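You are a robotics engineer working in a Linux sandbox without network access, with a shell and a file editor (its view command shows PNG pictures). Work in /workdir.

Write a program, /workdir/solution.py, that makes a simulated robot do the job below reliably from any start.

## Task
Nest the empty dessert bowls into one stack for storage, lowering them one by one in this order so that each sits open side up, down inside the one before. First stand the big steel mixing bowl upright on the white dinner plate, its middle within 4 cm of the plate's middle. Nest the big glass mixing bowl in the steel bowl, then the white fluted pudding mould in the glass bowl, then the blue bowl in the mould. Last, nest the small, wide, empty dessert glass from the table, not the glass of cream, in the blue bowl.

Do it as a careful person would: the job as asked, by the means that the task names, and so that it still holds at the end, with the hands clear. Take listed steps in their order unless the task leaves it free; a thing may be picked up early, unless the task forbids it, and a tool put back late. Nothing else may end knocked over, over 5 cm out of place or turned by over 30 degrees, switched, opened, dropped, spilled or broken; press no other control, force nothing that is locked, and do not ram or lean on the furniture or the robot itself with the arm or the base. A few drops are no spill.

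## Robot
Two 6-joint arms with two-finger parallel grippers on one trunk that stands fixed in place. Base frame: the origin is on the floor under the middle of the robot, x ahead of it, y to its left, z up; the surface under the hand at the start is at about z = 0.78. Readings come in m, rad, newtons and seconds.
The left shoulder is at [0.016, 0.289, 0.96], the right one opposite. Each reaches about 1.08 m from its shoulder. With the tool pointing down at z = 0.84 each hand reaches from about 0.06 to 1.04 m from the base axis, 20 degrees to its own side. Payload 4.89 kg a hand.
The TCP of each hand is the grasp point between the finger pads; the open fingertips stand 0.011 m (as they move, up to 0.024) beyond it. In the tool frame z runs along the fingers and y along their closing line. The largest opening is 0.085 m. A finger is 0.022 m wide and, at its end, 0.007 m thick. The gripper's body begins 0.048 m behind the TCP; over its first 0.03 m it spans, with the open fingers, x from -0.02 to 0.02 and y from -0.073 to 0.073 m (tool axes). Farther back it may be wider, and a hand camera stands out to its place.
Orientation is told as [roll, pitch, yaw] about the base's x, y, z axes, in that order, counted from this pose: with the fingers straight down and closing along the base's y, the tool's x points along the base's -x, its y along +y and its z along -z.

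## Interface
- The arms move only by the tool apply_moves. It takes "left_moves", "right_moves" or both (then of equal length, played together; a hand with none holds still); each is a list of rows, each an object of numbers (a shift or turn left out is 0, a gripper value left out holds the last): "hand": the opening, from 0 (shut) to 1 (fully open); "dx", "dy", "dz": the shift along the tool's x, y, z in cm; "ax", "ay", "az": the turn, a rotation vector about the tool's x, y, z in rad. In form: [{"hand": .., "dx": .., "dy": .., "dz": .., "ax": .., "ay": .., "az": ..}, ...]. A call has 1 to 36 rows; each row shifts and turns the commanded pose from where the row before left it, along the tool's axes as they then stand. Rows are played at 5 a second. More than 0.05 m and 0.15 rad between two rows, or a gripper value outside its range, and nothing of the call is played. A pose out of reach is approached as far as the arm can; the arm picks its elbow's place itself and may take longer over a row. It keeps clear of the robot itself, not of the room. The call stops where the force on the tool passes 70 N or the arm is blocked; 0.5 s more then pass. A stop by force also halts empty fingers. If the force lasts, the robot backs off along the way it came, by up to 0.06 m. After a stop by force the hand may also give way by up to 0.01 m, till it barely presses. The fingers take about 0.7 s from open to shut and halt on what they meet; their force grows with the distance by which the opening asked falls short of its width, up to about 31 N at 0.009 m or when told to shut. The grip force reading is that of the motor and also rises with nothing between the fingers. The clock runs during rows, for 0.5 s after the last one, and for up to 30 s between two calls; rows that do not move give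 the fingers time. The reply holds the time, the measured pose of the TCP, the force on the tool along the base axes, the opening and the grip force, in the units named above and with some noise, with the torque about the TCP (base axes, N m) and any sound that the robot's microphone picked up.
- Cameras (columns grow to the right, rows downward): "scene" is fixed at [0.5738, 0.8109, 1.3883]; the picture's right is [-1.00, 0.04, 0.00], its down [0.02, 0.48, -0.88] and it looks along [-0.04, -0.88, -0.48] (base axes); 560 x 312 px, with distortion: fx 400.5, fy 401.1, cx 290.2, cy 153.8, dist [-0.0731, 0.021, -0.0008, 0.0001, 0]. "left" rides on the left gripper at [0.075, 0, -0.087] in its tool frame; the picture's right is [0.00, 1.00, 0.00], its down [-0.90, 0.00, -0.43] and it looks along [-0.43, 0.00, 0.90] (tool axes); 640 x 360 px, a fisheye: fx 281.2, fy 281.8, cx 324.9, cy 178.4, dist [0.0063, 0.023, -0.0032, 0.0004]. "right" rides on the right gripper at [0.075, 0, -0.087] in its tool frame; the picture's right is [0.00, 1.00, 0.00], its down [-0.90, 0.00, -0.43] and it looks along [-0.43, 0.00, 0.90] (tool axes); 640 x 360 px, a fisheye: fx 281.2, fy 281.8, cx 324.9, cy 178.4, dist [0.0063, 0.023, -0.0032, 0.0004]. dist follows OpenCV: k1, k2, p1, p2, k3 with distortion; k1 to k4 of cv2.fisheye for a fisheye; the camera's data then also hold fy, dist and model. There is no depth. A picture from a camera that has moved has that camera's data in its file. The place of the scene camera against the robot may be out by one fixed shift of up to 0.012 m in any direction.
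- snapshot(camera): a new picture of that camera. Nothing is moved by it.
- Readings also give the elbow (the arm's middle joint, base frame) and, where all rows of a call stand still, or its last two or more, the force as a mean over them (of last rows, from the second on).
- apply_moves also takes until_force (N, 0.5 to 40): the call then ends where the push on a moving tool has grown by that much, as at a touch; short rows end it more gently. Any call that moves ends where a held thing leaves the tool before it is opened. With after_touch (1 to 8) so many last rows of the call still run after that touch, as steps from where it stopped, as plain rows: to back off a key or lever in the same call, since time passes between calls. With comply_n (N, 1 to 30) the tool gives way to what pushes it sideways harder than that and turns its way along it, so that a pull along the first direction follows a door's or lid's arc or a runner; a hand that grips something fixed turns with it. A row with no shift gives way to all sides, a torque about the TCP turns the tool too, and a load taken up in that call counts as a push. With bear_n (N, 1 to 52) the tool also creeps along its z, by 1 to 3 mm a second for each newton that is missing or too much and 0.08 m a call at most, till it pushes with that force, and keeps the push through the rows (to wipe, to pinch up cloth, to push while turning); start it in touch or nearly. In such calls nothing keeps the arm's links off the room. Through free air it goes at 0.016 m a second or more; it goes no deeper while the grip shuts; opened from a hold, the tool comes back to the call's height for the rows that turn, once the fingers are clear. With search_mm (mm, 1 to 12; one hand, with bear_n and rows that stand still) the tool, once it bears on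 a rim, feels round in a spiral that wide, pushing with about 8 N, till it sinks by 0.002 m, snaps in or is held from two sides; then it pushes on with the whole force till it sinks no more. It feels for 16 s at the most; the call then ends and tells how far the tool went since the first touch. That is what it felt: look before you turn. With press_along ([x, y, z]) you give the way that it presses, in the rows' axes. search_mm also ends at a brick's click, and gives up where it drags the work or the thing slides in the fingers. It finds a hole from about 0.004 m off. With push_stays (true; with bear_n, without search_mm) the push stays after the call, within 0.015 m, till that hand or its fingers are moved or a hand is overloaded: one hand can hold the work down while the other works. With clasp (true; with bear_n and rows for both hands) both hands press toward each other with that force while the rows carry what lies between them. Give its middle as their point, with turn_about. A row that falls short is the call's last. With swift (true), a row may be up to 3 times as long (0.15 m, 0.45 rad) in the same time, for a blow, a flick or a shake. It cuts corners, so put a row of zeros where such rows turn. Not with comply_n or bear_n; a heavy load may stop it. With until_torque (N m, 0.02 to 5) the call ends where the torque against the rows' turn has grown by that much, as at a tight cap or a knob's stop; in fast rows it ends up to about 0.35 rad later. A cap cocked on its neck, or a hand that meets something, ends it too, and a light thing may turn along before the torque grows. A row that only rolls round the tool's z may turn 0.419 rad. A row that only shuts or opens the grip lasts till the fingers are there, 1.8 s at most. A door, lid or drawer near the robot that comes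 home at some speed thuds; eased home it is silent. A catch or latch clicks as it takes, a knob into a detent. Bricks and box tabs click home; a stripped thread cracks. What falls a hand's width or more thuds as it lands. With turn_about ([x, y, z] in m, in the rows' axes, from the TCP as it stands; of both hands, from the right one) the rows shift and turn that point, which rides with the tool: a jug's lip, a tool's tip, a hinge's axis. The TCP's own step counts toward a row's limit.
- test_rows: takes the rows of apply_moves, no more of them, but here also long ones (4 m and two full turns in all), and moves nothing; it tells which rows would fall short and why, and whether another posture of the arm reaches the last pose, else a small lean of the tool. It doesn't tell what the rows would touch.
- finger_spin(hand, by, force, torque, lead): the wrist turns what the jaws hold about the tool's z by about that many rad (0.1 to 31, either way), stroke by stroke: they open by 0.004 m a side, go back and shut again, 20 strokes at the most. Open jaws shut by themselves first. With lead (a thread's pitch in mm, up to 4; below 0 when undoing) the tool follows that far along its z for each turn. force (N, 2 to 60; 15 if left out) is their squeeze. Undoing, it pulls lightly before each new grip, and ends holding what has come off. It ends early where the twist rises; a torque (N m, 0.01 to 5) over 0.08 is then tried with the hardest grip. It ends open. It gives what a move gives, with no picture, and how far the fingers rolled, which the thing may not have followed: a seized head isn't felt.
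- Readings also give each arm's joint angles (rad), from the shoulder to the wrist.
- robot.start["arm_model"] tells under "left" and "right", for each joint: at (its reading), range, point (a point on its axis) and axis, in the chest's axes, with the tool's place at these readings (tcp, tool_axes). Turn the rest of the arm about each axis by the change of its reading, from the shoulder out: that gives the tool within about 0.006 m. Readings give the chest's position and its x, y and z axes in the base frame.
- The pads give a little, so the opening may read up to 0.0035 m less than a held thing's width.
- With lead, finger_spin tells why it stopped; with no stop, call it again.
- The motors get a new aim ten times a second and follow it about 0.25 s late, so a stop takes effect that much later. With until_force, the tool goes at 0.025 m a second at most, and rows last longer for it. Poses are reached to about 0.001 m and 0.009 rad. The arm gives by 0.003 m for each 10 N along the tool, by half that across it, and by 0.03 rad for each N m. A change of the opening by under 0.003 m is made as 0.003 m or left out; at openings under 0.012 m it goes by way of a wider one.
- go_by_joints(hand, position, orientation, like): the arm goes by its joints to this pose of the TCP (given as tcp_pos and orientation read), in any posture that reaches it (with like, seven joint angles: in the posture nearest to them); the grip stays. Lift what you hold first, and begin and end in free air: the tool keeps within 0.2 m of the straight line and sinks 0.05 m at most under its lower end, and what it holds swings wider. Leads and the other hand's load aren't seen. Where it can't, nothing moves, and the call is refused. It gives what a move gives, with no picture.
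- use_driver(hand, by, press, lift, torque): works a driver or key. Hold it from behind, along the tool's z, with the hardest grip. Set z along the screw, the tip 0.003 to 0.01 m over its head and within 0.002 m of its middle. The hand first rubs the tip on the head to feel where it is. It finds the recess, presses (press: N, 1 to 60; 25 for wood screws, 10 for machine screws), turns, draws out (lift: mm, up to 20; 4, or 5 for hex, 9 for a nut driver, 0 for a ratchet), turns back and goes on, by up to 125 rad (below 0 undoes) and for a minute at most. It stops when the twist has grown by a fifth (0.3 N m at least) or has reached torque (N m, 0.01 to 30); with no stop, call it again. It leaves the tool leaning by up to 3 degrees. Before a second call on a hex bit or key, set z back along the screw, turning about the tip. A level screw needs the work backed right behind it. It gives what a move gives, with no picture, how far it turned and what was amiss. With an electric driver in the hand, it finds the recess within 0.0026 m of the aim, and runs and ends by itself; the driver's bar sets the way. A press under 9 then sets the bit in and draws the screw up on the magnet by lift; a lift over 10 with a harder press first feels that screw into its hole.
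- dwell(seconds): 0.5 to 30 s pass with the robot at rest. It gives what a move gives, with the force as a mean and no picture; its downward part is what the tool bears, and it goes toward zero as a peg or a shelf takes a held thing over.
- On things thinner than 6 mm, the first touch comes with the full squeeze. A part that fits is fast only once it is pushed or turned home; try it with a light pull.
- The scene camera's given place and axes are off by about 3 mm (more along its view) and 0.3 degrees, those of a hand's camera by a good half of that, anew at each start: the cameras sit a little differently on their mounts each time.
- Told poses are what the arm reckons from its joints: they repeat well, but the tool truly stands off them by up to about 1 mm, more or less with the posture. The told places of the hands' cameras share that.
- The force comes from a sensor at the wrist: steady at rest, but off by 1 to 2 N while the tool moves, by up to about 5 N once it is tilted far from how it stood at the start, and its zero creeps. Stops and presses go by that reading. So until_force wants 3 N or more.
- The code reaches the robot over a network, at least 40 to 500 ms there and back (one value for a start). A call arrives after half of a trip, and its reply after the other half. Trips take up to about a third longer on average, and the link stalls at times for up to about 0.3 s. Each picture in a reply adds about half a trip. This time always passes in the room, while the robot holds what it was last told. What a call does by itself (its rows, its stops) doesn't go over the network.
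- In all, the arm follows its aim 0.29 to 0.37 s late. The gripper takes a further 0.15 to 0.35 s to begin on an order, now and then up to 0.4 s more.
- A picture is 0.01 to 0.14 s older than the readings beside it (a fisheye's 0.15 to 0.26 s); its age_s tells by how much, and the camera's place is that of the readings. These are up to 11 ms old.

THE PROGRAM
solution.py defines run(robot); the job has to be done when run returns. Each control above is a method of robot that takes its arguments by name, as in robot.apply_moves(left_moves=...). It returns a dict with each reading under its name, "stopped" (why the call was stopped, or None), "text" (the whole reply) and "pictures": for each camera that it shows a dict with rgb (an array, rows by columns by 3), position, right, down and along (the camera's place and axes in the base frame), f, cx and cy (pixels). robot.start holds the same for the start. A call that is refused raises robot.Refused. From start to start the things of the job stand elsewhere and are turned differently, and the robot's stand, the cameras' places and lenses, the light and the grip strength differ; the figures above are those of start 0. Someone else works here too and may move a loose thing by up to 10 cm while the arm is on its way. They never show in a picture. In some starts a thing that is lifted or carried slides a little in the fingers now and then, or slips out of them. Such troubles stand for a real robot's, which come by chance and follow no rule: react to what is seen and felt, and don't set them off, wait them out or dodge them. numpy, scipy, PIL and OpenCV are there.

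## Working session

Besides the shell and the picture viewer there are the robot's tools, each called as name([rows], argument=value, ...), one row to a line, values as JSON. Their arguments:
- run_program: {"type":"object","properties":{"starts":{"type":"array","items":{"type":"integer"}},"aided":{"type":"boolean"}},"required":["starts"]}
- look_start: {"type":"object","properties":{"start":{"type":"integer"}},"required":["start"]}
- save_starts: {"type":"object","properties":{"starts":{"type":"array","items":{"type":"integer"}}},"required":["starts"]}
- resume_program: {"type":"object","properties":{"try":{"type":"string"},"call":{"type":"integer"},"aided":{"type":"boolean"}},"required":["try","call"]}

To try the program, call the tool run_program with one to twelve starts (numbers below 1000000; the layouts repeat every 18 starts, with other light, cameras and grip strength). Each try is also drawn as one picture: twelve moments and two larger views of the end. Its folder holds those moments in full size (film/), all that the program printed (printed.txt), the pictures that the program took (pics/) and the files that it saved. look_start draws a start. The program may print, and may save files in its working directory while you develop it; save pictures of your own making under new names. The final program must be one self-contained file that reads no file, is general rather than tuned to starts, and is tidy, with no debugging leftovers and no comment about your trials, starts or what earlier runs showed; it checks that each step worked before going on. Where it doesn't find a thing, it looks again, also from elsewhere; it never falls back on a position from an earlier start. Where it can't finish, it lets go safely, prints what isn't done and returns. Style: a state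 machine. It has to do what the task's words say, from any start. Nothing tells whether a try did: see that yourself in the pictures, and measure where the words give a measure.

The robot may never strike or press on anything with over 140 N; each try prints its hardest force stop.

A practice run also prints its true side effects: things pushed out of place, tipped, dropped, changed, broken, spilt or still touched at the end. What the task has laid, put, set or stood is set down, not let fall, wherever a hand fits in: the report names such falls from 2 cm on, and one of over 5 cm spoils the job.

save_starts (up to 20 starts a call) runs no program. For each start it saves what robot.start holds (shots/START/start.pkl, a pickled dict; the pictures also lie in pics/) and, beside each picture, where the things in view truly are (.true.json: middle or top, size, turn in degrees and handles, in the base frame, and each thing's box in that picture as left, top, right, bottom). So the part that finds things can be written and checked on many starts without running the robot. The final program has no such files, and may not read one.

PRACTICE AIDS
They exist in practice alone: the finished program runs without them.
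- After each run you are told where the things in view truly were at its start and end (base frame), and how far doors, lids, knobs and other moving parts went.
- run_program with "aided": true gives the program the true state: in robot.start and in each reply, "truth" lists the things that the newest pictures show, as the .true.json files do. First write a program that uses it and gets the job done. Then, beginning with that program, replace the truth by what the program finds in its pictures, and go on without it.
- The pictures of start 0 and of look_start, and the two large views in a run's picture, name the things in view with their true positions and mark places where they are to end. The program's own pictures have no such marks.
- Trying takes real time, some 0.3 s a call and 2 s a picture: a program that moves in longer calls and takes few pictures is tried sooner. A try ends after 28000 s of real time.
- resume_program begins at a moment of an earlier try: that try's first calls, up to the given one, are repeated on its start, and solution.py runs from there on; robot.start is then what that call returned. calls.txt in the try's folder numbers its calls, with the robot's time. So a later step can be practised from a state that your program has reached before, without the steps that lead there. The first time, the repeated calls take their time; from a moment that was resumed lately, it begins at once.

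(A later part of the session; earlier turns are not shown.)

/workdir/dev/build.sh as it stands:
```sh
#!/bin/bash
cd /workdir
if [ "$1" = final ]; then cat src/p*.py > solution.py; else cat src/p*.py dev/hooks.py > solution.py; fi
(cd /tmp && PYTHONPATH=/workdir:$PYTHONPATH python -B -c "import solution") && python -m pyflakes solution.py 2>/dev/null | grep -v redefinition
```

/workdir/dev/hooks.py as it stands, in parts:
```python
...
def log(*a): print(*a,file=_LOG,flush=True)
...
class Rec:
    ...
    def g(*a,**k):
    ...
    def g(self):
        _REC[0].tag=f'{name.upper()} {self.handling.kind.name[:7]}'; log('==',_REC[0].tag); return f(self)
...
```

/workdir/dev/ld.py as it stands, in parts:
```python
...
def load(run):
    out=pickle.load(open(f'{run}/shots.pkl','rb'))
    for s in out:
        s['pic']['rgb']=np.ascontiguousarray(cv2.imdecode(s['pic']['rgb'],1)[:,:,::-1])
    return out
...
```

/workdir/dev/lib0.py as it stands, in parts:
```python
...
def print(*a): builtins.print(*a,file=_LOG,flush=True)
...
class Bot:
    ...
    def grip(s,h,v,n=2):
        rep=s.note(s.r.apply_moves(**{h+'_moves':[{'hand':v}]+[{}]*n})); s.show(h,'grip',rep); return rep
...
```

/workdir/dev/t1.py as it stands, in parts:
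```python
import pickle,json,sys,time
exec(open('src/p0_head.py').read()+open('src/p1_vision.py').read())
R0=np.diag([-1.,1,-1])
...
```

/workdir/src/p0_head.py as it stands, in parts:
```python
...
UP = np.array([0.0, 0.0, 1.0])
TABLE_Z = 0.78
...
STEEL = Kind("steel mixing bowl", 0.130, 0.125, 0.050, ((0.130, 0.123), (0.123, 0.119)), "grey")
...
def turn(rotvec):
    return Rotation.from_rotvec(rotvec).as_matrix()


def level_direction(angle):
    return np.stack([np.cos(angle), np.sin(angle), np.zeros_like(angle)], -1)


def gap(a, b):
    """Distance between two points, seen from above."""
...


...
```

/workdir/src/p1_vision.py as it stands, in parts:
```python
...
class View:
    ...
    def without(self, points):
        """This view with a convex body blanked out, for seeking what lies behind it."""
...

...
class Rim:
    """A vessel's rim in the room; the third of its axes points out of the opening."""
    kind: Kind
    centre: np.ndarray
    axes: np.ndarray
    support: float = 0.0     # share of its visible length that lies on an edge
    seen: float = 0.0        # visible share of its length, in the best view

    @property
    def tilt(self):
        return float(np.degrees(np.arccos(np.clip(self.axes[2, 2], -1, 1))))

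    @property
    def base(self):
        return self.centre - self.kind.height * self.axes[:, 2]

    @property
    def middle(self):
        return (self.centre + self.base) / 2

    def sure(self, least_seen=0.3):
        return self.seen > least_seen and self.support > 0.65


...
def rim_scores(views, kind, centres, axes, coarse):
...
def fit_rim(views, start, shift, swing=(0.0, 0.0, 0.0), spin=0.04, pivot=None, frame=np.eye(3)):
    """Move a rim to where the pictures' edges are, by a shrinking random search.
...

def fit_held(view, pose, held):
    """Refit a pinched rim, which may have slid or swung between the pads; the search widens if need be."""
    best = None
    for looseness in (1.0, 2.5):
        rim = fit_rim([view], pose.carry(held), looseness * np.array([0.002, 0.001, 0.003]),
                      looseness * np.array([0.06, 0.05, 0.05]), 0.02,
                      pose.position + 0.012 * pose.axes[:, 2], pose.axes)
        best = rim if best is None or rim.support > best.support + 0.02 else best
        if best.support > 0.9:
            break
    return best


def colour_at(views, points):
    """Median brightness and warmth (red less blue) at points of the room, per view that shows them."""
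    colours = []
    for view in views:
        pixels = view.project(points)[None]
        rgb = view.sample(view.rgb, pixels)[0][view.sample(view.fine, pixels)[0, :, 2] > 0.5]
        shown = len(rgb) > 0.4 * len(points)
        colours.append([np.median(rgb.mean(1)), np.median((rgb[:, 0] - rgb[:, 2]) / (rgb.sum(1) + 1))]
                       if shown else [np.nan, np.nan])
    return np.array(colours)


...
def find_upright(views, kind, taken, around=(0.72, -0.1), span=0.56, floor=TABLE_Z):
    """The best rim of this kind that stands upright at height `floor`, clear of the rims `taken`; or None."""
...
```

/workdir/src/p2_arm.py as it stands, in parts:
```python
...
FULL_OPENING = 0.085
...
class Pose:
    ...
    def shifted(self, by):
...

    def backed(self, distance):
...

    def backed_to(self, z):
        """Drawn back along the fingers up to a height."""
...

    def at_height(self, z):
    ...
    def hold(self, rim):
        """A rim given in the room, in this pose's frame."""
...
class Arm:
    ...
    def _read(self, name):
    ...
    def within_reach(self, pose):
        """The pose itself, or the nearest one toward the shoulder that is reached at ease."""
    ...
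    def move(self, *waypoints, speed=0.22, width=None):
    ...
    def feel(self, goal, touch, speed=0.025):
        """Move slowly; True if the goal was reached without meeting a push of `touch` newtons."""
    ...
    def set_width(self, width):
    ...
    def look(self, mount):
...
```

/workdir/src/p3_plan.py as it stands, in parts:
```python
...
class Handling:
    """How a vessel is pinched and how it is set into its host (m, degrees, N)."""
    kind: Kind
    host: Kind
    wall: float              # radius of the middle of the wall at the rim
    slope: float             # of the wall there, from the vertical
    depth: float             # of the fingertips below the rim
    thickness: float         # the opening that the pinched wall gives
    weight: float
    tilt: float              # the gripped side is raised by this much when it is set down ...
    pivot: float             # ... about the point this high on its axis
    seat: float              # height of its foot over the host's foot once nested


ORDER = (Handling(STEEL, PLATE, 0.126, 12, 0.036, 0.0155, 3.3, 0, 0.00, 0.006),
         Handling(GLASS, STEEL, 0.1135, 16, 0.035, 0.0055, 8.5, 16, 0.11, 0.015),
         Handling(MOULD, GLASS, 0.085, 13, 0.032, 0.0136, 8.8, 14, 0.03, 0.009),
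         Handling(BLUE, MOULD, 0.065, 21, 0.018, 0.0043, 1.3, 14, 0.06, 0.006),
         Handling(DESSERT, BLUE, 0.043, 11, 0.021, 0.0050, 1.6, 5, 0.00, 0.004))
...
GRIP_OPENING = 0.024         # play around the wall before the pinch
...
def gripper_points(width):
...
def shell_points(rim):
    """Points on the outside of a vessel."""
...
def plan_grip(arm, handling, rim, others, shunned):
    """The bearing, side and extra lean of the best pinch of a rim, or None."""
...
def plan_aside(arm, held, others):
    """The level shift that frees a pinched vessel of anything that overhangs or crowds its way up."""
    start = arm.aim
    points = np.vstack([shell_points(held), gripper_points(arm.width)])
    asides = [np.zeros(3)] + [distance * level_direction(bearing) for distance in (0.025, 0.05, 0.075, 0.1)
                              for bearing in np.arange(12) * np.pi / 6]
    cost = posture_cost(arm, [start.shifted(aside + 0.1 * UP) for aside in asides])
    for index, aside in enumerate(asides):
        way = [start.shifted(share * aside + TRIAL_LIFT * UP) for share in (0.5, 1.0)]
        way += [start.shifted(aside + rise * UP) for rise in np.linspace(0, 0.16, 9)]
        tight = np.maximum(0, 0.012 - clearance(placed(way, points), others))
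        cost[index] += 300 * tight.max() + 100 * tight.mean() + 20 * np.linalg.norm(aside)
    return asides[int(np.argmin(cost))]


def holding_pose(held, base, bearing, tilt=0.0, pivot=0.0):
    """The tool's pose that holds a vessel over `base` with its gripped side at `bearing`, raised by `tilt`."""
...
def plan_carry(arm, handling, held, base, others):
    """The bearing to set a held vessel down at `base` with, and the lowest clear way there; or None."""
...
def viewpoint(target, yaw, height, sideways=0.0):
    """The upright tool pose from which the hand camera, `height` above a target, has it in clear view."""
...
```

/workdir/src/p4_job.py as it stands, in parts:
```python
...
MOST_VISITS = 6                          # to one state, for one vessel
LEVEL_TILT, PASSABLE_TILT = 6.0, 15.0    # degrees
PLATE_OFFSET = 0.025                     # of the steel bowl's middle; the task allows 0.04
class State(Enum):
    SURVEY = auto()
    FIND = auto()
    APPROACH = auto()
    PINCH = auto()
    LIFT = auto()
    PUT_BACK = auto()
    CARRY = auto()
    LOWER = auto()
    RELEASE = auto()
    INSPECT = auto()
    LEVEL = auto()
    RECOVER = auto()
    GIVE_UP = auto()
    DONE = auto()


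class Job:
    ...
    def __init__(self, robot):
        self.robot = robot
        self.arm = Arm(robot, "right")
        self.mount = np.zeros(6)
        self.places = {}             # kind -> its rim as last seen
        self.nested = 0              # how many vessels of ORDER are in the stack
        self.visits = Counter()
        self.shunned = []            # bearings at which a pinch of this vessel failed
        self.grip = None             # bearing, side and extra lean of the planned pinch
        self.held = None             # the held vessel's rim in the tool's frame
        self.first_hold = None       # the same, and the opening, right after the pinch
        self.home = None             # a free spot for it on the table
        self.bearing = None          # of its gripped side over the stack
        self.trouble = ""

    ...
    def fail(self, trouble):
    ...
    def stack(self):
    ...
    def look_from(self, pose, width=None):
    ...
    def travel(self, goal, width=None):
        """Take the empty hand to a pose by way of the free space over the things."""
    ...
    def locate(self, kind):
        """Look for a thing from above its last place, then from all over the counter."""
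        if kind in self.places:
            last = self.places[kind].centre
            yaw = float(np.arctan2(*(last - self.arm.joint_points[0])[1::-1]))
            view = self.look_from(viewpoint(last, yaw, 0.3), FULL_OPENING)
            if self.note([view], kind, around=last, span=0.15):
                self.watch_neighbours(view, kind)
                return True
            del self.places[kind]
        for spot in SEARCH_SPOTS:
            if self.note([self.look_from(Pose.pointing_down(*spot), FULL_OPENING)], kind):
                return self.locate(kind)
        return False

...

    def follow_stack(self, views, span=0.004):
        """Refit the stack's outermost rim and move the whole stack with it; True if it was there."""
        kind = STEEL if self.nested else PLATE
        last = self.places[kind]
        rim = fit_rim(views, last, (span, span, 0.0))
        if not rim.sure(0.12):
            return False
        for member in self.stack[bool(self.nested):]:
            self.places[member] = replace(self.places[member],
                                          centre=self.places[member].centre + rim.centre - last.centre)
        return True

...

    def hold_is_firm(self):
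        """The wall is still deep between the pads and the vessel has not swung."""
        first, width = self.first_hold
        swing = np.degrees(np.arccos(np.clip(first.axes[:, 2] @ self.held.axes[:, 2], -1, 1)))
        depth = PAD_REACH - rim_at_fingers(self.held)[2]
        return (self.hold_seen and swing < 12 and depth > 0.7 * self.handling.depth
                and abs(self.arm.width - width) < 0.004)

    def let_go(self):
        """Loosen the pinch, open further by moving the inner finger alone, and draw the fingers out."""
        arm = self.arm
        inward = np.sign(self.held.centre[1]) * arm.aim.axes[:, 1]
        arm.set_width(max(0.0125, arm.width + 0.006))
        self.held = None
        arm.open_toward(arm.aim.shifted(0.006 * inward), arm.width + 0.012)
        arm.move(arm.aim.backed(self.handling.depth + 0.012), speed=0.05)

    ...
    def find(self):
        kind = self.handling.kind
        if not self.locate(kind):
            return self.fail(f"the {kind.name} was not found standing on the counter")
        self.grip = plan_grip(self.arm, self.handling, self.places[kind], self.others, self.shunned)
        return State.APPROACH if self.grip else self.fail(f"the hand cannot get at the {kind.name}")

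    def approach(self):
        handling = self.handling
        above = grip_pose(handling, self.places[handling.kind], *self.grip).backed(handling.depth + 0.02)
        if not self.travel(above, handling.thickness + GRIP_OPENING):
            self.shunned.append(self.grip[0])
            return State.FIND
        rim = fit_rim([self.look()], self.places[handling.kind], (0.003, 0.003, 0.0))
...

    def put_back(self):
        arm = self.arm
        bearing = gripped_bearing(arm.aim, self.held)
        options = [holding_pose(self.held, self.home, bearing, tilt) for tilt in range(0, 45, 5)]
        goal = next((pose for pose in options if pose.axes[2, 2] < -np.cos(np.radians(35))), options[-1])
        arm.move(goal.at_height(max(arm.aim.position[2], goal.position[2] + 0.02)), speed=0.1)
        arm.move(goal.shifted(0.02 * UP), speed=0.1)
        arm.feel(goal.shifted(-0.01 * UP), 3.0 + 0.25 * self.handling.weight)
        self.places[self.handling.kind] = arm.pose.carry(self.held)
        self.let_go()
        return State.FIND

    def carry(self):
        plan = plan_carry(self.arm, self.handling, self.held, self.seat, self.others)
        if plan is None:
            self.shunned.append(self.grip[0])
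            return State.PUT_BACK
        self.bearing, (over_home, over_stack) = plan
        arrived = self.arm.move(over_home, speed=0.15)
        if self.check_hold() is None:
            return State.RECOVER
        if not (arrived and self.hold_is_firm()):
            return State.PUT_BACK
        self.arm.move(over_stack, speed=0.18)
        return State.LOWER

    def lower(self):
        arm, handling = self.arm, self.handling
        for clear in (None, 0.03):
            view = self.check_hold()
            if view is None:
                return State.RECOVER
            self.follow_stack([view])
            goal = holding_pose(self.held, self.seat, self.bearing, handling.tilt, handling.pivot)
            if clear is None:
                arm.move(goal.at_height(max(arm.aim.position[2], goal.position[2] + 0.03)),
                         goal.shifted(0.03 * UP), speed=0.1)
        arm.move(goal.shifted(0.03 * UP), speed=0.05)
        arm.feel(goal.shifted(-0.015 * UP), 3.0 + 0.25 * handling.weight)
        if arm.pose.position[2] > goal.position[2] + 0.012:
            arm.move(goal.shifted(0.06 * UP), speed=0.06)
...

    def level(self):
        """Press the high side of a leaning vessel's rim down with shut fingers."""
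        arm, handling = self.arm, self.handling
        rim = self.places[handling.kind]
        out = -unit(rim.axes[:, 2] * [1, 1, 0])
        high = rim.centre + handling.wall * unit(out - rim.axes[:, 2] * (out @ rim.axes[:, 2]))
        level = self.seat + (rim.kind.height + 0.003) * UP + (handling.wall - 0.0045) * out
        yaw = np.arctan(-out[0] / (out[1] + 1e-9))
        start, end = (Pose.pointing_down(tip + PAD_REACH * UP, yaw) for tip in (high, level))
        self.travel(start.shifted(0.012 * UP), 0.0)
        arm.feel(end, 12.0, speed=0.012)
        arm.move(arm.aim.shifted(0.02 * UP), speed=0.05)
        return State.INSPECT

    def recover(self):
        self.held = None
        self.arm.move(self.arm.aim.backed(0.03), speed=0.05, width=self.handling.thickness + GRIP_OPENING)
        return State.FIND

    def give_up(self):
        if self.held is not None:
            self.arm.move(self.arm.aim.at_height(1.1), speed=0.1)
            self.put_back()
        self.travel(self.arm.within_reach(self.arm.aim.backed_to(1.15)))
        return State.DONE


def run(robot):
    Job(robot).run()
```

```bash
cd /workdir && grep -e '####' -e 'fit_ ' -e firm -e 'g[23][0-9]' -e TOUCH runs/011_start8/log.txt | sed 's/ by as much as.*//; s/(right hand)//; s/np.float64//; s/tilt 0.0 //; s/ t[0-9.]* / /' | awk '/####/{print;n=0;next} /fit_ /{ if($0~/seen 0.[2-5]/) print "     ",$3,"tilt",$8,$10,$14,$15,$16,$17,"true",$NF; next} /firm/{print;next} {n++; if(n<=3) print}' | cut -c1-110
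```

```text
##### 1 0.035 16
  17 [803 -318 870] [-15 0 50] F[-1.8 0.6 0.7] w4.1 g28 
  18 [803 -317 896] [-16 0 50] F[0.1 0.0 -8.6] w4.1 g28 
      glass tilt tilt sup | err [1.7 0.7 true 1
    firm True swing 0.8 at [0.1 2.3 -10.1]
  20 [803 -318 945] [-16 0 50] F[-0.4 0.3 -8.5] w4.1 g29 
      glass tilt tilt sup | err [2.3 1.1 true 1
    firm True swing 0.7 at [0.1 2.5 -9.4]
##### 1 0.04 17
  36 [804 -318 866] [-15 0 50] F[-2.3 1.5 0.2] w4.1 g30 
  37 [805 -319 891] [-17 0 50] F[-0.3 -0.1 -8.4] w9.2 g30 
      glass tilt tilt sup | err [3.7 1.5 true 5
    firm False swing 6.1 at [0.1 0.2 -11.2]
  39 [805 -319 941] [-17 0 50] F[-0.5 -0.1 -8.2] w8.8 g30 
      glass tilt tilt sup | err [3.7 2.1 true 5
    firm False swing 6.3 at [0.1 -0.1 -11.1]
##### 1 0.045 18
  55 [804 -320 862] [-17 0 50] F[-1.7 1.4 0.3] w5.1 g30 
  56 [804 -320 888] [-18 -0 50] F[0.0 0.3 -8.6] w5.1 g30 
      glass tilt tilt sup | err [4.0 2.4 true 1
    firm True swing 0.3 at [0.2 2.3 -16.6]
  58 [804 -320 937] [-18 0 50] F[0.1 0.2 -8.3] w6.5 g31 
      glass tilt tilt sup | err [3.8 2.2 true 1
    firm True swing 1.6 at [0.2 1.5 -15.0]
##### 1 0.05 20
  74 [804 -324 856] [-19 0 50] F[-1.0 1.4 0.0] w5.4 g31 
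  75 [805 -324 882] [-19 -0 50] F[-0.3 0.2 -9.0] w6.8 g32 
      glass tilt tilt sup | err [4.2 2.8 true 2
    firm True swing 3.6 at [0.3 0.0 -22.9]
  77 [804 -324 932] [-19 -0 50] F[-0.1 0.2 -8.4] w7.1 g31 
      glass tilt tilt sup | err [4.1 2.1 true 3
    firm True swing 3.7 at [0.3 -0.3 -22.2]
##### 1 0.045 21
  93 [802 -326 862] [-19 0 50] F[-0.3 0.4 -2.3] w6.1 g31 
  94 [801 -325 888] [-21 0 50] F[-0.1 0.4 -8.5] w6.1 g31 
      glass tilt tilt sup | err [2.6 5.8 true 2
    firm True swing 0.6 at [0.4 4.6 -18.9]
  96 [802 -326 938] [-21 0 50] F[-0.2 0.3 -8.6] w6.8 g31 
      glass tilt tilt sup | err [0.6 3.4 true 1
    firm True swing 1.7 at [0.1 2.2 -22.1]
##### 2 0.032 13
  112 [511 -343 854] [-13 0 -34] F[-1.5 0.3 0.9] w11.6 g32 
  113 [512 -343 879] [-13 0 -34] F[0.4 0.0 -8.5] w11.6 g32 
      fluted tilt 0.4 0.95 err [1.0 -1.7 -0.7] true 0
    firm True swing 0.5 at [0.2 4.7 -6.3]
  115 [512 -344 928] [-13 0 -34] F[1.0 -0.2 -8.4] w11.6 g32 
      fluted tilt 0.4 0.95 err [1.4 -1.7 -1.6] true 0
    firm True swing 0.5 at [0.2 4.6 -6.0]
##### 2 0.04 14
  131 [507 -342 846] [-13 0 -32] F[0.3 1.8 0.6] w11.6 g31 
  132 [508 -342 871] [-14 0 -32] F[1.0 -0.1 -8.2] w11.6 g32 
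      fluted tilt 0.8 0.95 err [2.2 -1.3 -0.2] true 1
    firm True swing 0.2 at [0.3 5.3 -16.5]
  134 [508 -341 921] [-14 0 -32] F[1.1 -0.4 -8.6] w11.6 g32 
      fluted tilt 0.8 0.95 err [1.8 -0.8 0.3] true 1
    firm True swing 0.2 at [0.2 4.6 -16.4]
##### 0 0.045 14
  150 [459 77 885] [13 0 -20] F[0.4 0.5 0.2] w16.0 g32 
  151 [459 77 909] [14 -0 -20] F[0.6 0.1 -3.4] w16.0 g32 
      steel tilt tilt sup | err [0.8 0.6 true 2
    firm True swing 1.1 at [-0.0 -1.5 -21.7]
  153 [459 77 960] [14 -0 -20] F[0.1 0.5 -3.6] w16.0 g32 
      steel tilt tilt sup | err [1.1 1.6 true 2
    firm True swing 1.4 at [0.1 -0.9 -19.9]
```

```bash
cd /workdir && python - <<'E'
s=open('src/p4_job.py').read()
s=s.replace('''    CARRY = auto()
    LOWER = auto()
''','''    CARRY = auto()
    SEEK_STACK = auto()
    ALIGN = auto()
    LOWER = auto()
''')
s=s.replace("LEVEL_TILT, PASSABLE_TILT = 6.0, 15.0    # degrees","LEVEL_TILT, PASSABLE_TILT = 7.0, 20.0    # degrees\nHIGH_Z = 1.12                            # a held vessel passes over everything on the counter\nNUDGES = (0.0, 0.004, -0.004, 0.0)       # toward the gripped side, for each try at seating a vessel")
s=s.replace('''        self.home = None ''','''        self.hold_seen = False       # whether the last picture showed that rim
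        self.home = None ''')
a=s.index('    def follow_stack'); b=s.index('    def hold_is_firm')
s=s[:a]+'''    def move_stack(self, rim):
        """Note a new place of the stack's outermost rim; what lies in it goes along."""
        shift = (rim.centre - self.places[rim.kind].centre) * [1, 1, 0]
        for kind in self.stack[self.stack.index(rim.kind):]:
            self.places[kind] = replace(self.places[kind], centre=self.places[kind].centre + shift)

    def follow_stack(self, views):
        """Refit the stack's outermost rim; False if its place is in view but it is not there."""
        rim = fit_rim(views, self.places[self.stack[:2][-1]], (0.004, 0.004, 0.0))
        if rim.sure(0.12):
            self.move_stack(rim)
        return rim.sure(0.12) or rim.seen < 0.15

    def check_hold(self):
        """Measure how the vessel hangs. Gives the view past it, or None if the fingers are empty."""
        if self.arm.emptied:
            return None
        view, pose = self.look(), self.arm.pose
        rim = fit_held(view, pose, self.held)
        self.hold_seen = rim.sure(0.2)
        if self.hold_seen:
            self.held = pose.hold(rim)
        return view if rim.kind.colour == "clear" else view.without(shell_points(pose.carry(self.held)))

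'''+s[b:]
s=s.replace('''    def let_go(self):
''','''    def seated_pose(self):
        nudge = NUDGES[min(self.visits[State.LOWER], len(NUDGES)) - 1] * level_direction(self.bearing)
        return holding_pose(self.held, self.seat + nudge, self.bearing, self.handling.tilt, self.handling.pivot)

    def let_go(self):
''')
s=s.replace('''        arm.set_width(max(0.0125, arm.width + 0.006))
        self.held = None
''','''        self.places[self.handling.kind], self.held = arm.pose.carry(self.held), None
        arm.set_width(max(0.0125, arm.width + 0.006))
''')
s=s.replace('''        self.grip = plan_grip(self.arm, self.handling, self.places[kind], self.others, self.shunned)
        return State.APPROACH if self.grip else self.fail(f"the hand cannot get at the {kind.name}")

    def approach(self):
        handling = self.handling
''','''        return State.APPROACH

    def approach(self):
        handling = self.handling
        self.grip = plan_grip(self.arm, handling, self.places[handling.kind], self.others, self.shunned)
        if self.grip is None:
            return self.fail(f"the hand cannot get at the {handling.kind.name}")
''')
a=s.index('    def put_back'); b=s.index('    def level')
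s=s[:a]+'''    def put_back(self):
        """Stand the vessel on its free spot again, as level as the wrist allows."""
        arm = self.arm
        options = [holding_pose(self.held, self.home, self.grip[0], tilt) for tilt in range(0, 45, 5)]
        goal = next((pose for pose in options if pose.axes[2, 2] < -np.cos(np.radians(35))), options[-1])
        if gap(arm.aim.position, goal.position) > 0.08:
            arm.move(arm.aim.at_height(HIGH_Z), arm.within_reach(goal.at_height(HIGH_Z)), speed=0.15)
        if not arm.emptied:
            arm.move(goal.at_height(np.clip(arm.aim.position[2], goal.position[2] + 0.015, goal.position[2] + 0.05)),
                     speed=0.12)
        if not arm.emptied:
            arm.feel(goal.shifted(-0.015 * UP), self.handling.touch)
        if arm.emptied:
            return State.RECOVER
        self.let_go()
        return State.FIND

    def carry(self):
        plan = plan_carry(self.arm, self.handling, self.held, self.seat, self.others)
        if plan is None:
            self.shunned.append(self.grip[0])
            return State.PUT_BACK
        self.bearing, (raised, over_stack) = plan
        arrived = self.arm.move(raised, speed=0.15)
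        if self.check_hold() is None:
            return State.RECOVER
        if gap(self.arm.pose.carry(self.held).base, self.home) < 0.1 and not (arrived and self.hold_is_firm()):
            return State.PUT_BACK
        self.arm.move(over_stack, speed=0.18)
        return State.ALIGN

    def seek_stack(self):
        """Hold the vessel aside, so that the camera sees where the stack has gone."""
        arm, last = self.arm, self.places[self.stack[:2][-1]]
        for distance in (0.16, 0.24, 0.08):
            aside = last.base - (self.handling.wall + distance) * level_direction(self.bearing)
            arm.move(arm.aim.at_height(HIGH_Z),
                     arm.within_reach(holding_pose(self.held, aside, self.bearing).at_height(HIGH_Z)), speed=0.15)
            view = self.check_hold()
            if view is None:
                return State.RECOVER
            rim = find_upright([view], last.kind, [], around=last.centre, span=0.15, floor=last.base[2])
            if rim:
                self.move_stack(rim)
                return State.CARRY
        return self.fail(f"the {last.kind.name} was not found again")

    def align(self):
        """Bring the vessel down to a little over its seat, gripped side raised."""
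        view = self.check_hold()
        if view is None:
            return State.RECOVER
        if not self.follow_stack([view]) and self.visits[State.SEEK_STACK] < 2:
            return State.SEEK_STACK
        self.arm.move(self.seated_pose().shifted(0.04 * UP), speed=0.1)
        return State.LOWER

    def lower(self):
        arm = self.arm
        view = self.check_hold()
        if view is None:
            return State.RECOVER
        if not self.follow_stack([view]) and self.visits[State.SEEK_STACK] < 2:
            return State.SEEK_STACK
        goal = self.seated_pose()
        arm.move(goal.at_height(max(arm.aim.position[2], goal.position[2] + 0.02)), speed=0.05)
        if not arm.emptied:
            arm.feel(goal.shifted(-0.02 * UP), self.handling.touch)
        if arm.emptied:
            return State.RECOVER
        if arm.pose.position[2] < goal.position[2] + (0.012 if self.visits[State.LOWER] < len(NUDGES) else 0.025):
            return State.RELEASE
        arm.move(arm.aim.shifted(0.025 * UP), speed=0.06)
        return State.LOWER

    def release(self):
        self.let_go()
        return State.INSPECT

    def inspect(self):
        """Measure from two sides how the vessel sits in the stack."""
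        handling, kind = self.handling, self.handling.kind
        top = np.array([*self.seat[:2], TABLE_Z + STEEL.height])
        views = [self.look_from(viewpoint(top, 0.0, 0.25, sideways), FULL_OPENING) for sideways in (0.17, -0.17)]
        if self.nested:
            self.follow_stack(views)
        last, seat = self.places[kind], self.seat
        level = Rim(kind, seat + kind.height * UP, turn(np.arctan2(last.axes[1, 0], last.axes[0, 0]) * UP))
        rim = best_fit(views, [fit_rim(views, start, (0.005, 0.005, 0.002), (0.08, 0.08, 0.0), 0.08,
                                       seat + handling.pivot * UP) for start in (last, level)])
        if not rim.sure():
            return State.FIND
        self.places[kind] = rim
        if kind == STEEL:
            self.follow_stack([view.without(shell_points(rim)) for view in views])
            if gap(rim.middle, self.seat) > PLATE_OFFSET:
                return State.APPROACH
        if rim.tilt > LEVEL_TILT and self.visits[State.LEVEL] < 3:
            return State.LEVEL
        if rim.tilt > PASSABLE_TILT or rim.base[2] > seat[2] + 0.025:
            return self.fail(f"the {kind.name} does not sit down in the {handling.host.name}")
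        self.nested += 1
        self.visits.clear()
        self.shunned.clear()
        return State.FIND if self.nested < len(ORDER) else State.DONE

'''+s[b:]
a=s.index('    def recover'); b=s.index('def run(robot)')
s=s[:a]+'''    def recover(self):
        """The vessel has left the fingers: draw back and find out where it went."""
        rim = self.places[self.handling.kind] = self.arm.pose.carry(self.held)
        self.held = None
        self.arm.move(self.arm.aim.backed(0.03), speed=0.05, width=self.handling.thickness + GRIP_OPENING)
        return State.INSPECT if gap(rim.middle, self.seat) < STEEL.radius else State.FIND

    def give_up(self):
        if self.held is not None:
            self.put_back()
        self.travel(self.arm.within_reach(self.arm.aim.backed_to(HIGH_Z)))
        return State.DONE


'''+s[b:]
s=s.replace('''            last = self.places[kind].centre
''','''            last = np.array([*self.places[kind].middle[:2], TABLE_Z + kind.height])
''')
open('src/p4_job.py','w').write(s)

s=open('src/p2_arm.py').read()
s=s.replace('''    @property
    def squeeze(self):
        return float(self._read("finger_force"))
''','''    @property
    def emptied(self):
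        """Whether shut fingers have lost what they held."""
        return self.width < 0.0015 or "left the tool" in (self.reading["stopped"] or "")
''')
open('src/p2_arm.py','w').write(s)

s=open('src/p1_vision.py').read()
a=s.index('def fit_held'); b=s.index('def colour_at')
s=s[:a]+'''def best_fit(views, rims):
    return max(rims, key=lambda rim: rim_scores(views, rim.kind, rim.centre[None], rim.axes[None], False)[0])


def fit_held(view, pose, held):
    """Refit a pinched rim, which may have slid or swung between the pads; the search widens if need be."""
    rims = []
    for looseness in (1.0, 2.5, 5.0):
        rims.append(fit_rim([view], pose.carry(held), looseness * np.array([0.002, 0.001, 0.003]),
                            looseness * np.array([0.06, 0.05, 0.04]), 0.02,
                            pose.position + 0.012 * pose.axes[:, 2], pose.axes))
        if len(rims) > 1 and best_fit([view], rims).support > 0.85:
            break
    return best_fit([view], rims)


'''+s[b:]
open('src/p1_vision.py','w').write(s)

s=open('src/p3_plan.py').read()
s=s.replace('''    seat: float              # height of its foot over the host's foot once nested
''','''    seat: float              # height of its foot over the host's foot once nested

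    @property
    def touch(self):
        """The push that tells it has been set down."""
        return 3.0 + 0.25 * self.weight
''')
s=s.replace("0.126, 12, 0.036, 0.0155","0.126, 13, 0.042, 0.0158").replace("0.1135, 16, 0.035, 0.0055","0.1135, 16, 0.035, 0.0050").replace("0.085, 13, 0.032, 0.0136","0.085, 13, 0.035, 0.0120")
s=s.replace('''    start = arm.aim
    points = np.vstack([shell_points(held), gripper_points(arm.width)])
    asides =''','''    start = arm.aim
    others = [rim for rim in others if gap(rim.centre, start.carry(held).centre) > rim.kind.radius]
    points = np.vstack([shell_points(held), gripper_points(arm.width)])
    asides =''')
open('src/p3_plan.py','w').write(s)
E
cat > dev/dig.py <<'E'
#!/usr/bin/env python
"""digest of run logs"""
import sys,re,glob,pickle
for run in sys.argv[1:]:
    L=open(run+'/log.txt').read().split('\n'); print('##',run,open(run+'/printed.txt').read().strip()[-200:])
    line=''; cur=None; st=''
    for l in L:
        if l.startswith('=='):
            _,st,nm=l.split(' ',2)
            if nm!=cur:
                if line: print(line)
                line=nm[:5]+':'; cur=nm
            if st not in('SURVEY','APPROACH','PINCH','ALIGN','RELEASE'): line+=' '+{'FIND':'F','LIFT':'Li','CARRY':'C','LOWER':'Lo','INSPECT':'I'}.get(st,st)
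        m=re.match(r'\s+(fit_|find) #(\d+) (.{7}).* tilt ([\d.]+) sup ([\d.]+) seen ([\d.]+)(?: \| err \[(.*)\] true tilt (\d+))?',l)
        if m:
            own=m[3][:5]==cur[:5]
            if m[7]:
                e=[float(x) for x in m[7].split()]
                bad=max(map(abs,e))>5 or (own and abs(float(m[4])-int(m[8]))>4)
                if bad and (st!='INSPECT' or not own): line+=f'<#{m[2]} {m[3][:5]} e{[round(x) for x in e]} t{m[4]}/{m[8]} s{m[5]}>'
            if st=='INSPECT' and own: line+=f'(t{float(m[4]):.0f}/{m[8]}'+(f' e{[round(x) for x in e]}' if m[7] and bad else '')+')'
            if float(m[5])<0.75 and st!='FIND': line+=f'<#{m[2]} {m[3][:5]} sup{m[5]} seen{m[6]}>'
        m=re.match(r'\s+firm (\w+) swing ([\d.]+) at \[(.*)\]',l)
        if m and (m[1]=='False' or float(m[2])>4): line+=f'[{m[1]} sw{m[2]} z{m[3].split()[2]}]'
        if 'plan_grip' in l:
            m=re.search(r'\(([-\d.e]+)\), (-?1), ([\d.]+)',l); line+=f' b{float(m[1])*57.3%360:.0f}'+(f'+{m[3]}' if float(m[3]) else '') if m else ' NOGRIP'
        if 'plan_aside' in l and '[0. 0. 0.]' not in l: line+=' aside'
        if 'plan_carry' in l: m=re.search(r'\(([-\d.]+)\).*\d+ -?\d+ (\d+)\]',l); line+=f'(b{float(m[1])%360:.0f} z{m[2]})' if m else ' NOCARRY'
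        m=re.match(r'\s+(\d+) t[\d.]+ \[(.*?)\] \[.*?\] F\[(.*?)\] w([\d.]+) g(\d+) (.*)',l)
        if m:
            F=[float(x) for x in m[3].split()]
            if 'TOUCH' in m[6]: line+=f' T{m[2].split()[2]}' if st in('LOWER','PUT_BACK') else f' !TOUCH@{m[1]}'
            elif m[6].strip(): line+=f' !@{m[1]}:{m[6][:90]}'
            elif st=='LOWER' and False: pass
            if max(abs(F[0]),abs(F[1]))>5 or F[2]>5: line+=f' F@{m[1]}{F}'
            if st=='LIFT': line+=f' w{m[4]}'
        if l.startswith(('  test','Traceback')): line+=' '+l.strip()[:130]
    print(line.replace(', ',' '))
    try:
        T={}
        for s in pickle.load(open(run+'/shots.pkl','rb'))[-2:]: T.update(s['truth'])
        p=T['dinner plate']['centre']
        print('  end:',' '.join(f"{k[:5]}({(T[k]['centre'][0]-p[0])*1000:.0f},{(T[k]['centre'][1]-p[1])*1000:.0f},{T[k]['centre'][2]*1000:.0f} t{T[k]['tilt']})" for k in('steel mixing bowl','glass mixing bowl','fluted pudding mould','blue bowl','dessert glass') if k in T))
    except Exception as e: pass
E
dev/build.sh
```

```text
(no output)
```

run_program(starts=[5,6,7,12], aided=true)

```text
start 5: the program ran to its end; ended at 284 s after 152 calls; force stops 0; side effects: none; picture: runs/012_start5/film.png
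truly, at the start (base frame, m): steel mixing bowl middle [0.52, 0.221, 0.842], turned 90.0 degrees; dinner plate middle [0.57, -0.12, 0.792], turned -90.0 degrees; glass mixing bowl middle [0.865, -0.407, 0.83], turned -100.0 degrees; steel bowl top [0.52, 0.221, 0.784], turned 90.0 degrees; fluted pudding mould middle [0.511, -0.42, 0.82], turned -47.0 degrees; glass bowl top [0.865, -0.407, 0.786], turned -100.0 degrees; blue bowl middle [0.992, -0.151, 0.811], turned -57.0 degrees; mould top [0.511, -0.42, 0.785], turned -47.0 degrees; dessert glass middle [0.72, 0.02, 0.811], turned -90.0 degrees
truly, at the end (base frame, m): steel mixing bowl middle [0.566, -0.118, 0.849], turned 91.0 degrees; dinner plate middle [0.57, -0.12, 0.792], turned -90.0 degrees; glass mixing bowl middle [0.566, -0.117, 0.851], turned -100.0 degrees; steel bowl top [0.566, -0.118, 0.79], turned 91.0 degrees; fluted pudding mould middle [0.567, -0.116, 0.85], turned -45.0 degrees; glass bowl top [0.566, -0.114, 0.806], turned -100.0 degrees; blue bowl middle [0.565, -0.117, 0.845], turned -62.0 degrees; mould top [0.568, -0.112, 0.815], turned -45.0 degrees; dessert glass middle [0.566, -0.119, 0.85], turned -91.0 degrees; blue bowl top [0.566, -0.114, 0.819], turned -62.0 degrees; drinking glass middle [0.808, -0.14, 0.826], turned -90.0 degrees
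truly, parts that move: blender speed dial turns from 0 (shut) to 135 (open) degrees: 0 at the start, 0 to 0 on the way, 0 at the end; pulse button slides from 0 (shut) to 3 (open) mm: -0 at the start, -0 to -0 on the way, -0 at the end; jug safety pin slides from 0 (shut) to 5 (open) mm: -0 at the start, -0 to -0 on the way, -0 at the end
Done: all five vessels are nested on the plate.

start 6: the program ran to its end; ended at 284 s after 160 calls; force stops 0; side effects: none; picture: runs/012_start6/film.png
truly, at the start (base frame, m): steel mixing bowl middle [0.55, 0.14, 0.842], turned -90.0 degrees; dinner plate middle [0.57, -0.17, 0.792], turned -90.0 degrees; glass mixing bowl middle [0.922, -0.41, 0.83], turned -86.0 degrees; steel bowl top [0.55, 0.14, 0.784], turned -90.0 degrees; fluted pudding mould middle [0.502, -0.465, 0.82], turned 18.0 degrees; glass bowl top [0.922, -0.41, 0.786], turned -86.0 degrees; blue bowl middle [1.089, -0.182, 0.811], turned -77.0 degrees; mould top [0.502, -0.465, 0.785], turned 18.0 degrees; dessert glass middle [0.72, -0.03, 0.811], turned -90.0 degrees; drinking glass middle [0.808, -0.191, 0.826], turned -90.0 degrees
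truly, at the end (base frame, m): steel mixing bowl middle [0.561, -0.164, 0.849], turned -90.0 degrees; dinner plate middle [0.57, -0.17, 0.792], turned -90.0 degrees; glass mixing bowl middle [0.561, -0.163, 0.851], turned -82.0 degrees; steel bowl top [0.561, -0.164, 0.79], turned -90.0 degrees; fluted pudding mould middle [0.561, -0.162, 0.85], turned 20.0 degrees; glass bowl top [0.562, -0.162, 0.806], turned -82.0 degrees; blue bowl middle [0.561, -0.164, 0.845], turned -65.0 degrees; mould top [0.561, -0.16, 0.815], turned 20.0 degrees; dessert glass middle [0.562, -0.168, 0.85], turned -92.0 degrees; blue bowl top [0.561, -0.162, 0.819], turned -65.0 degrees; drinking glass middle [0.808, -0.191, 0.826], turned -90.0 degrees
truly, parts that move: blender speed dial turns from 0 (shut) to 135 (open) degrees: 0 at the start, 0 to 0 on the way, 0 at the end; pulse button slides from 0 (shut) to 3 (open) mm: -0 at the start, -0 to -0 on the way, -0 at the end; jug safety pin slides from 0 (shut) to 5 (open) mm: -0 at the start, -0 to -0 on the way, -0 at the end
Done: all five vessels are nested on the plate.

start 7: the program ran to its end; ended at 334 s after 152 calls; force stops 0; side effects: none; picture: runs/012_start7/film.png
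truly, at the start (base frame, m): steel mixing bowl middle [0.44, 0.243, 0.842], turned 90.0 degrees; dinner plate middle [0.52, -0.17, 0.792], turned -90.0 degrees; glass mixing bowl middle [0.798, -0.379, 0.83], turned -90.0 degrees; steel bowl top [0.44, 0.243, 0.784], turned 90.0 degrees; fluted pudding mould middle [0.459, -0.527, 0.82], turned -173.0 degrees; glass bowl top [0.798, -0.379, 0.786], turned -90.0 degrees; blue bowl middle [0.886, -0.18, 0.811], turned 94.0 degrees; mould top [0.459, -0.527, 0.785], turned -173.0 degrees; dessert glass middle [0.67, -0.03, 0.811], turned -90.0 degrees; blender speed dial middle [0.757, 0.009, 0.857], turned to 0.0 degrees (shut 0.0, open 135.0)
truly, at the end (base frame, m): steel mixing bowl middle [0.521, -0.171, 0.849], turned 109.0 degrees; dinner plate middle [0.52, -0.17, 0.792], turned -90.0 degrees; glass mixing bowl middle [0.52, -0.17, 0.851], turned -111.0 degrees; steel bowl top [0.521, -0.171, 0.79], turned 109.0 degrees; fluted pudding mould middle [0.52, -0.169, 0.85], turned -168.0 degrees; glass bowl top [0.518, -0.168, 0.806], turned -111.0 degrees; blue bowl middle [0.52, -0.171, 0.845], turned 92.0 degrees; mould top [0.521, -0.166, 0.815], turned -168.0 degrees; dessert glass middle [0.521, -0.174, 0.85], turned -90.0 degrees; blue bowl top [0.52, -0.169, 0.819], turned 92.0 degrees; drinking glass middle [0.758, -0.191, 0.826], turned -90.0 degrees
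truly, parts that move: blender speed dial turns from 0 (shut) to 135 (open) degrees: 0 at the start, 0 to 0 on the way, 0 at the end; pulse button slides from 0 (shut) to 3 (open) mm: -0 at the start, -0 to -0 on the way, -0 at the end; jug safety pin slides from 0 (shut) to 5 (open) mm: -0 at the start, -0 to -0 on the way, -0 at the end
Done: all five vessels are nested on the plate.

start 12: the program ran to its end; ended at 282 s after 152 calls; force stops 0; side effects: none; picture: runs/012_start12/film.png
truly, at the start (base frame, m): steel mixing bowl middle [0.555, 0.167, 0.842], turned 175.0 degrees; dinner plate middle [0.52, -0.17, 0.792], turned -90.0 degrees; glass mixing bowl middle [0.841, -0.486, 0.83], turned -124.0 degrees; steel bowl top [0.555, 0.167, 0.784], turned 175.0 degrees; fluted pudding mould middle [0.513, -0.499, 0.82], turned 24.0 degrees; glass bowl top [0.841, -0.486, 0.786], turned -124.0 degrees; blue bowl middle [0.908, -0.223, 0.811], turned -90.0 degrees; mould top [0.513, -0.499, 0.785], turned 24.0 degrees; dessert glass middle [0.67, -0.03, 0.811], turned -90.0 degrees; blender speed dial middle [0.757, 0.009, 0.857], turned to 0.0 degrees (shut 0.0, open 135.0)
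truly, at the end (base frame, m): steel mixing bowl middle [0.519, -0.172, 0.849], turned -160.0 degrees; dinner plate middle [0.52, -0.17, 0.792], turned -90.0 degrees; glass mixing bowl middle [0.519, -0.171, 0.851], turned -120.0 degrees; steel bowl top [0.519, -0.172, 0.79], turned -160.0 degrees; fluted pudding mould middle [0.519, -0.17, 0.85], turned 25.0 degrees; glass bowl top [0.518, -0.169, 0.806], turned -120.0 degrees; blue bowl middle [0.518, -0.171, 0.845], turned -78.0 degrees; mould top [0.519, -0.166, 0.815], turned 25.0 degrees; dessert glass middle [0.518, -0.173, 0.85], turned -89.0 degrees; blue bowl top [0.518, -0.168, 0.819], turned -78.0 degrees; drinking glass middle [0.758, -0.191, 0.826], turned -90.0 degrees
truly, parts that move: blender speed dial turns from 0 (shut) to 135 (open) degrees: 0 at the start, 0 to 0 on the way, 0 at the end; pulse button slides from 0 (shut) to 3 (open) mm: -0 at the start, -0 to -0 on the way, -0 at the end; jug safety pin slides from 0 (shut) to 5 (open) mm: -0 at the start, -0 to -0 on the way, -0 at the end
Done: all five vessels are nested on the plate.
```

```bash
cd /workdir; python dev/dig.py runs/012_*
```

```text
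## runs/012_start12 Done: all five vessels are nested on the plate.
steel: F b250 Li w14.5 C(b274 z952) Lo T897 I(t0/0)(t0/0)
glass: F b140 Li aside w5.6 C(b145 z1049) Lo T929 I(t17/17)(t15/17) LEVEL I(t6/3)(t4/3 e[4, 7, 2])
flute: F<#22 desse e[-1, 6, 0] t0.0/0 s0.19> b69 Li aside w11.6 C(b70 z1017) Lo T907 F@92[2.5, 6.3, -1.4] I(t11/6 e[2, 2, 7])(t6/6)
blue : F b230 Li w4.8 C(b239 z1017) Lo T906 I(t3/6)(t6/6)
desse: F b100 Li w4.8 C(b103 z1021) Lo T890 I(t5/6)(t2/6)
  end: steel(-1,-2,849 t0) glass(-1,-1,851 t3) flute(-1,0,850 t6) blue (-2,-1,845 t6) desse(-2,-3,850 t6)
## runs/012_start5 Done: all five vessels are nested on the plate.
steel: F b250 Li w16.1 C(b251 z941) Lo T894 I(t0/0)(t0/0)
glass: F b140 Li w5.3 C(b138 z1049) Lo T930 F@57[-2.4, 0.5, 5.5] I(t18/17)(t10/17 e[1, 1, -4]) LEVEL I(t7/5)(t6/5)
flute: F b44 Li w11.5 C(b46 z1016) Lo T905 I(t8/6)(t6/6)
blue : F b230 Li w3.8 C(b229 z1022) Lo T909 I(t4/6 e[-1, -2, 6])(t6/6)
desse: F b110 Li w4.9 C(b110 z1021) Lo T892 I(t5/6)(t5/6)
  end: steel(-4,2,849 t0) glass(-4,3,851 t3) flute(-3,4,850 t6) blue (-5,3,845 t6) desse(-4,1,850 t6)
## runs/012_start6 Done: all five vessels are nested on the plate.
steel: F b250 Li w16.0 C(b250 z951) Lo T900 I(t0/0)(t0/0)
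glass: F b140<#13 glass sup0.71 seen0.67> Li w6.5 C(b142 z1048)[True sw4.2 z-6.7] Lo<#17 glass e[3, 1, -5] t15.1/15 s0.95> T921 I(t15/19 e[4, 0, -7])(t10/19 e[0, 1, -5]) LEVEL I(t4/2)(t2/2)
flute: F b108 Li aside w11.8 C(b109 z1018) Lo T910 F@92[-2.1, 5.7, 1.6] I(t6/5)(t6/5)
blue : F b200+6.0 Li aside w4.9[True sw6.9 z6.8] C(b210 z1030)[True sw6.7 z6.2] Lo T912 Lo T915 Lo T906 I(t3/5 e[-1, -2, 6])(t5/5)
desse: F b100 Li w4.9 C(b101 z1016) Lo T889 I(t4/5)(t4/5)
  end: steel(-9,6,849 t0) glass(-9,7,851 t3) flute(-9,8,850 t5) blue (-9,6,845 t5) desse(-8,2,850 t5)
## runs/012_start7 Done: all five vessels are nested on the plate.
steel: F b250 Li w16.0 C(b270 z942) Lo T894 I(t1/0)(t1/0)
glass: F b170<#13 glass sup0.70 seen0.66> Li w4.9 C(b149 z1048) Lo T929 F@57[-1.1, 0.1, 5.8] I(t18/18)(t10/18 e[1, 1, -5]) LEVEL I(t6/3 e[2, 3, 6])(t4/3 e[7, 1, 4])
flute: F b51 Li aside w11.8 C(b53 z1017) Lo T908 I(t9/5 e[4, -1, 8])(t6/5)
blue : F b240 Li w4.2 C(b240 z1020) Lo T908 I(t3/5 e[-1, -4, 7])(t6/5)
desse: F b100 Li w4.6 C(b101 z1019) Lo T889 I(t4/5)(t3/5)
  end: steel(1,-1,849 t0) glass(0,0,851 t3) flute(0,1,850 t5) blue (0,-1,845 t5) desse(1,-4,850 t5)
```

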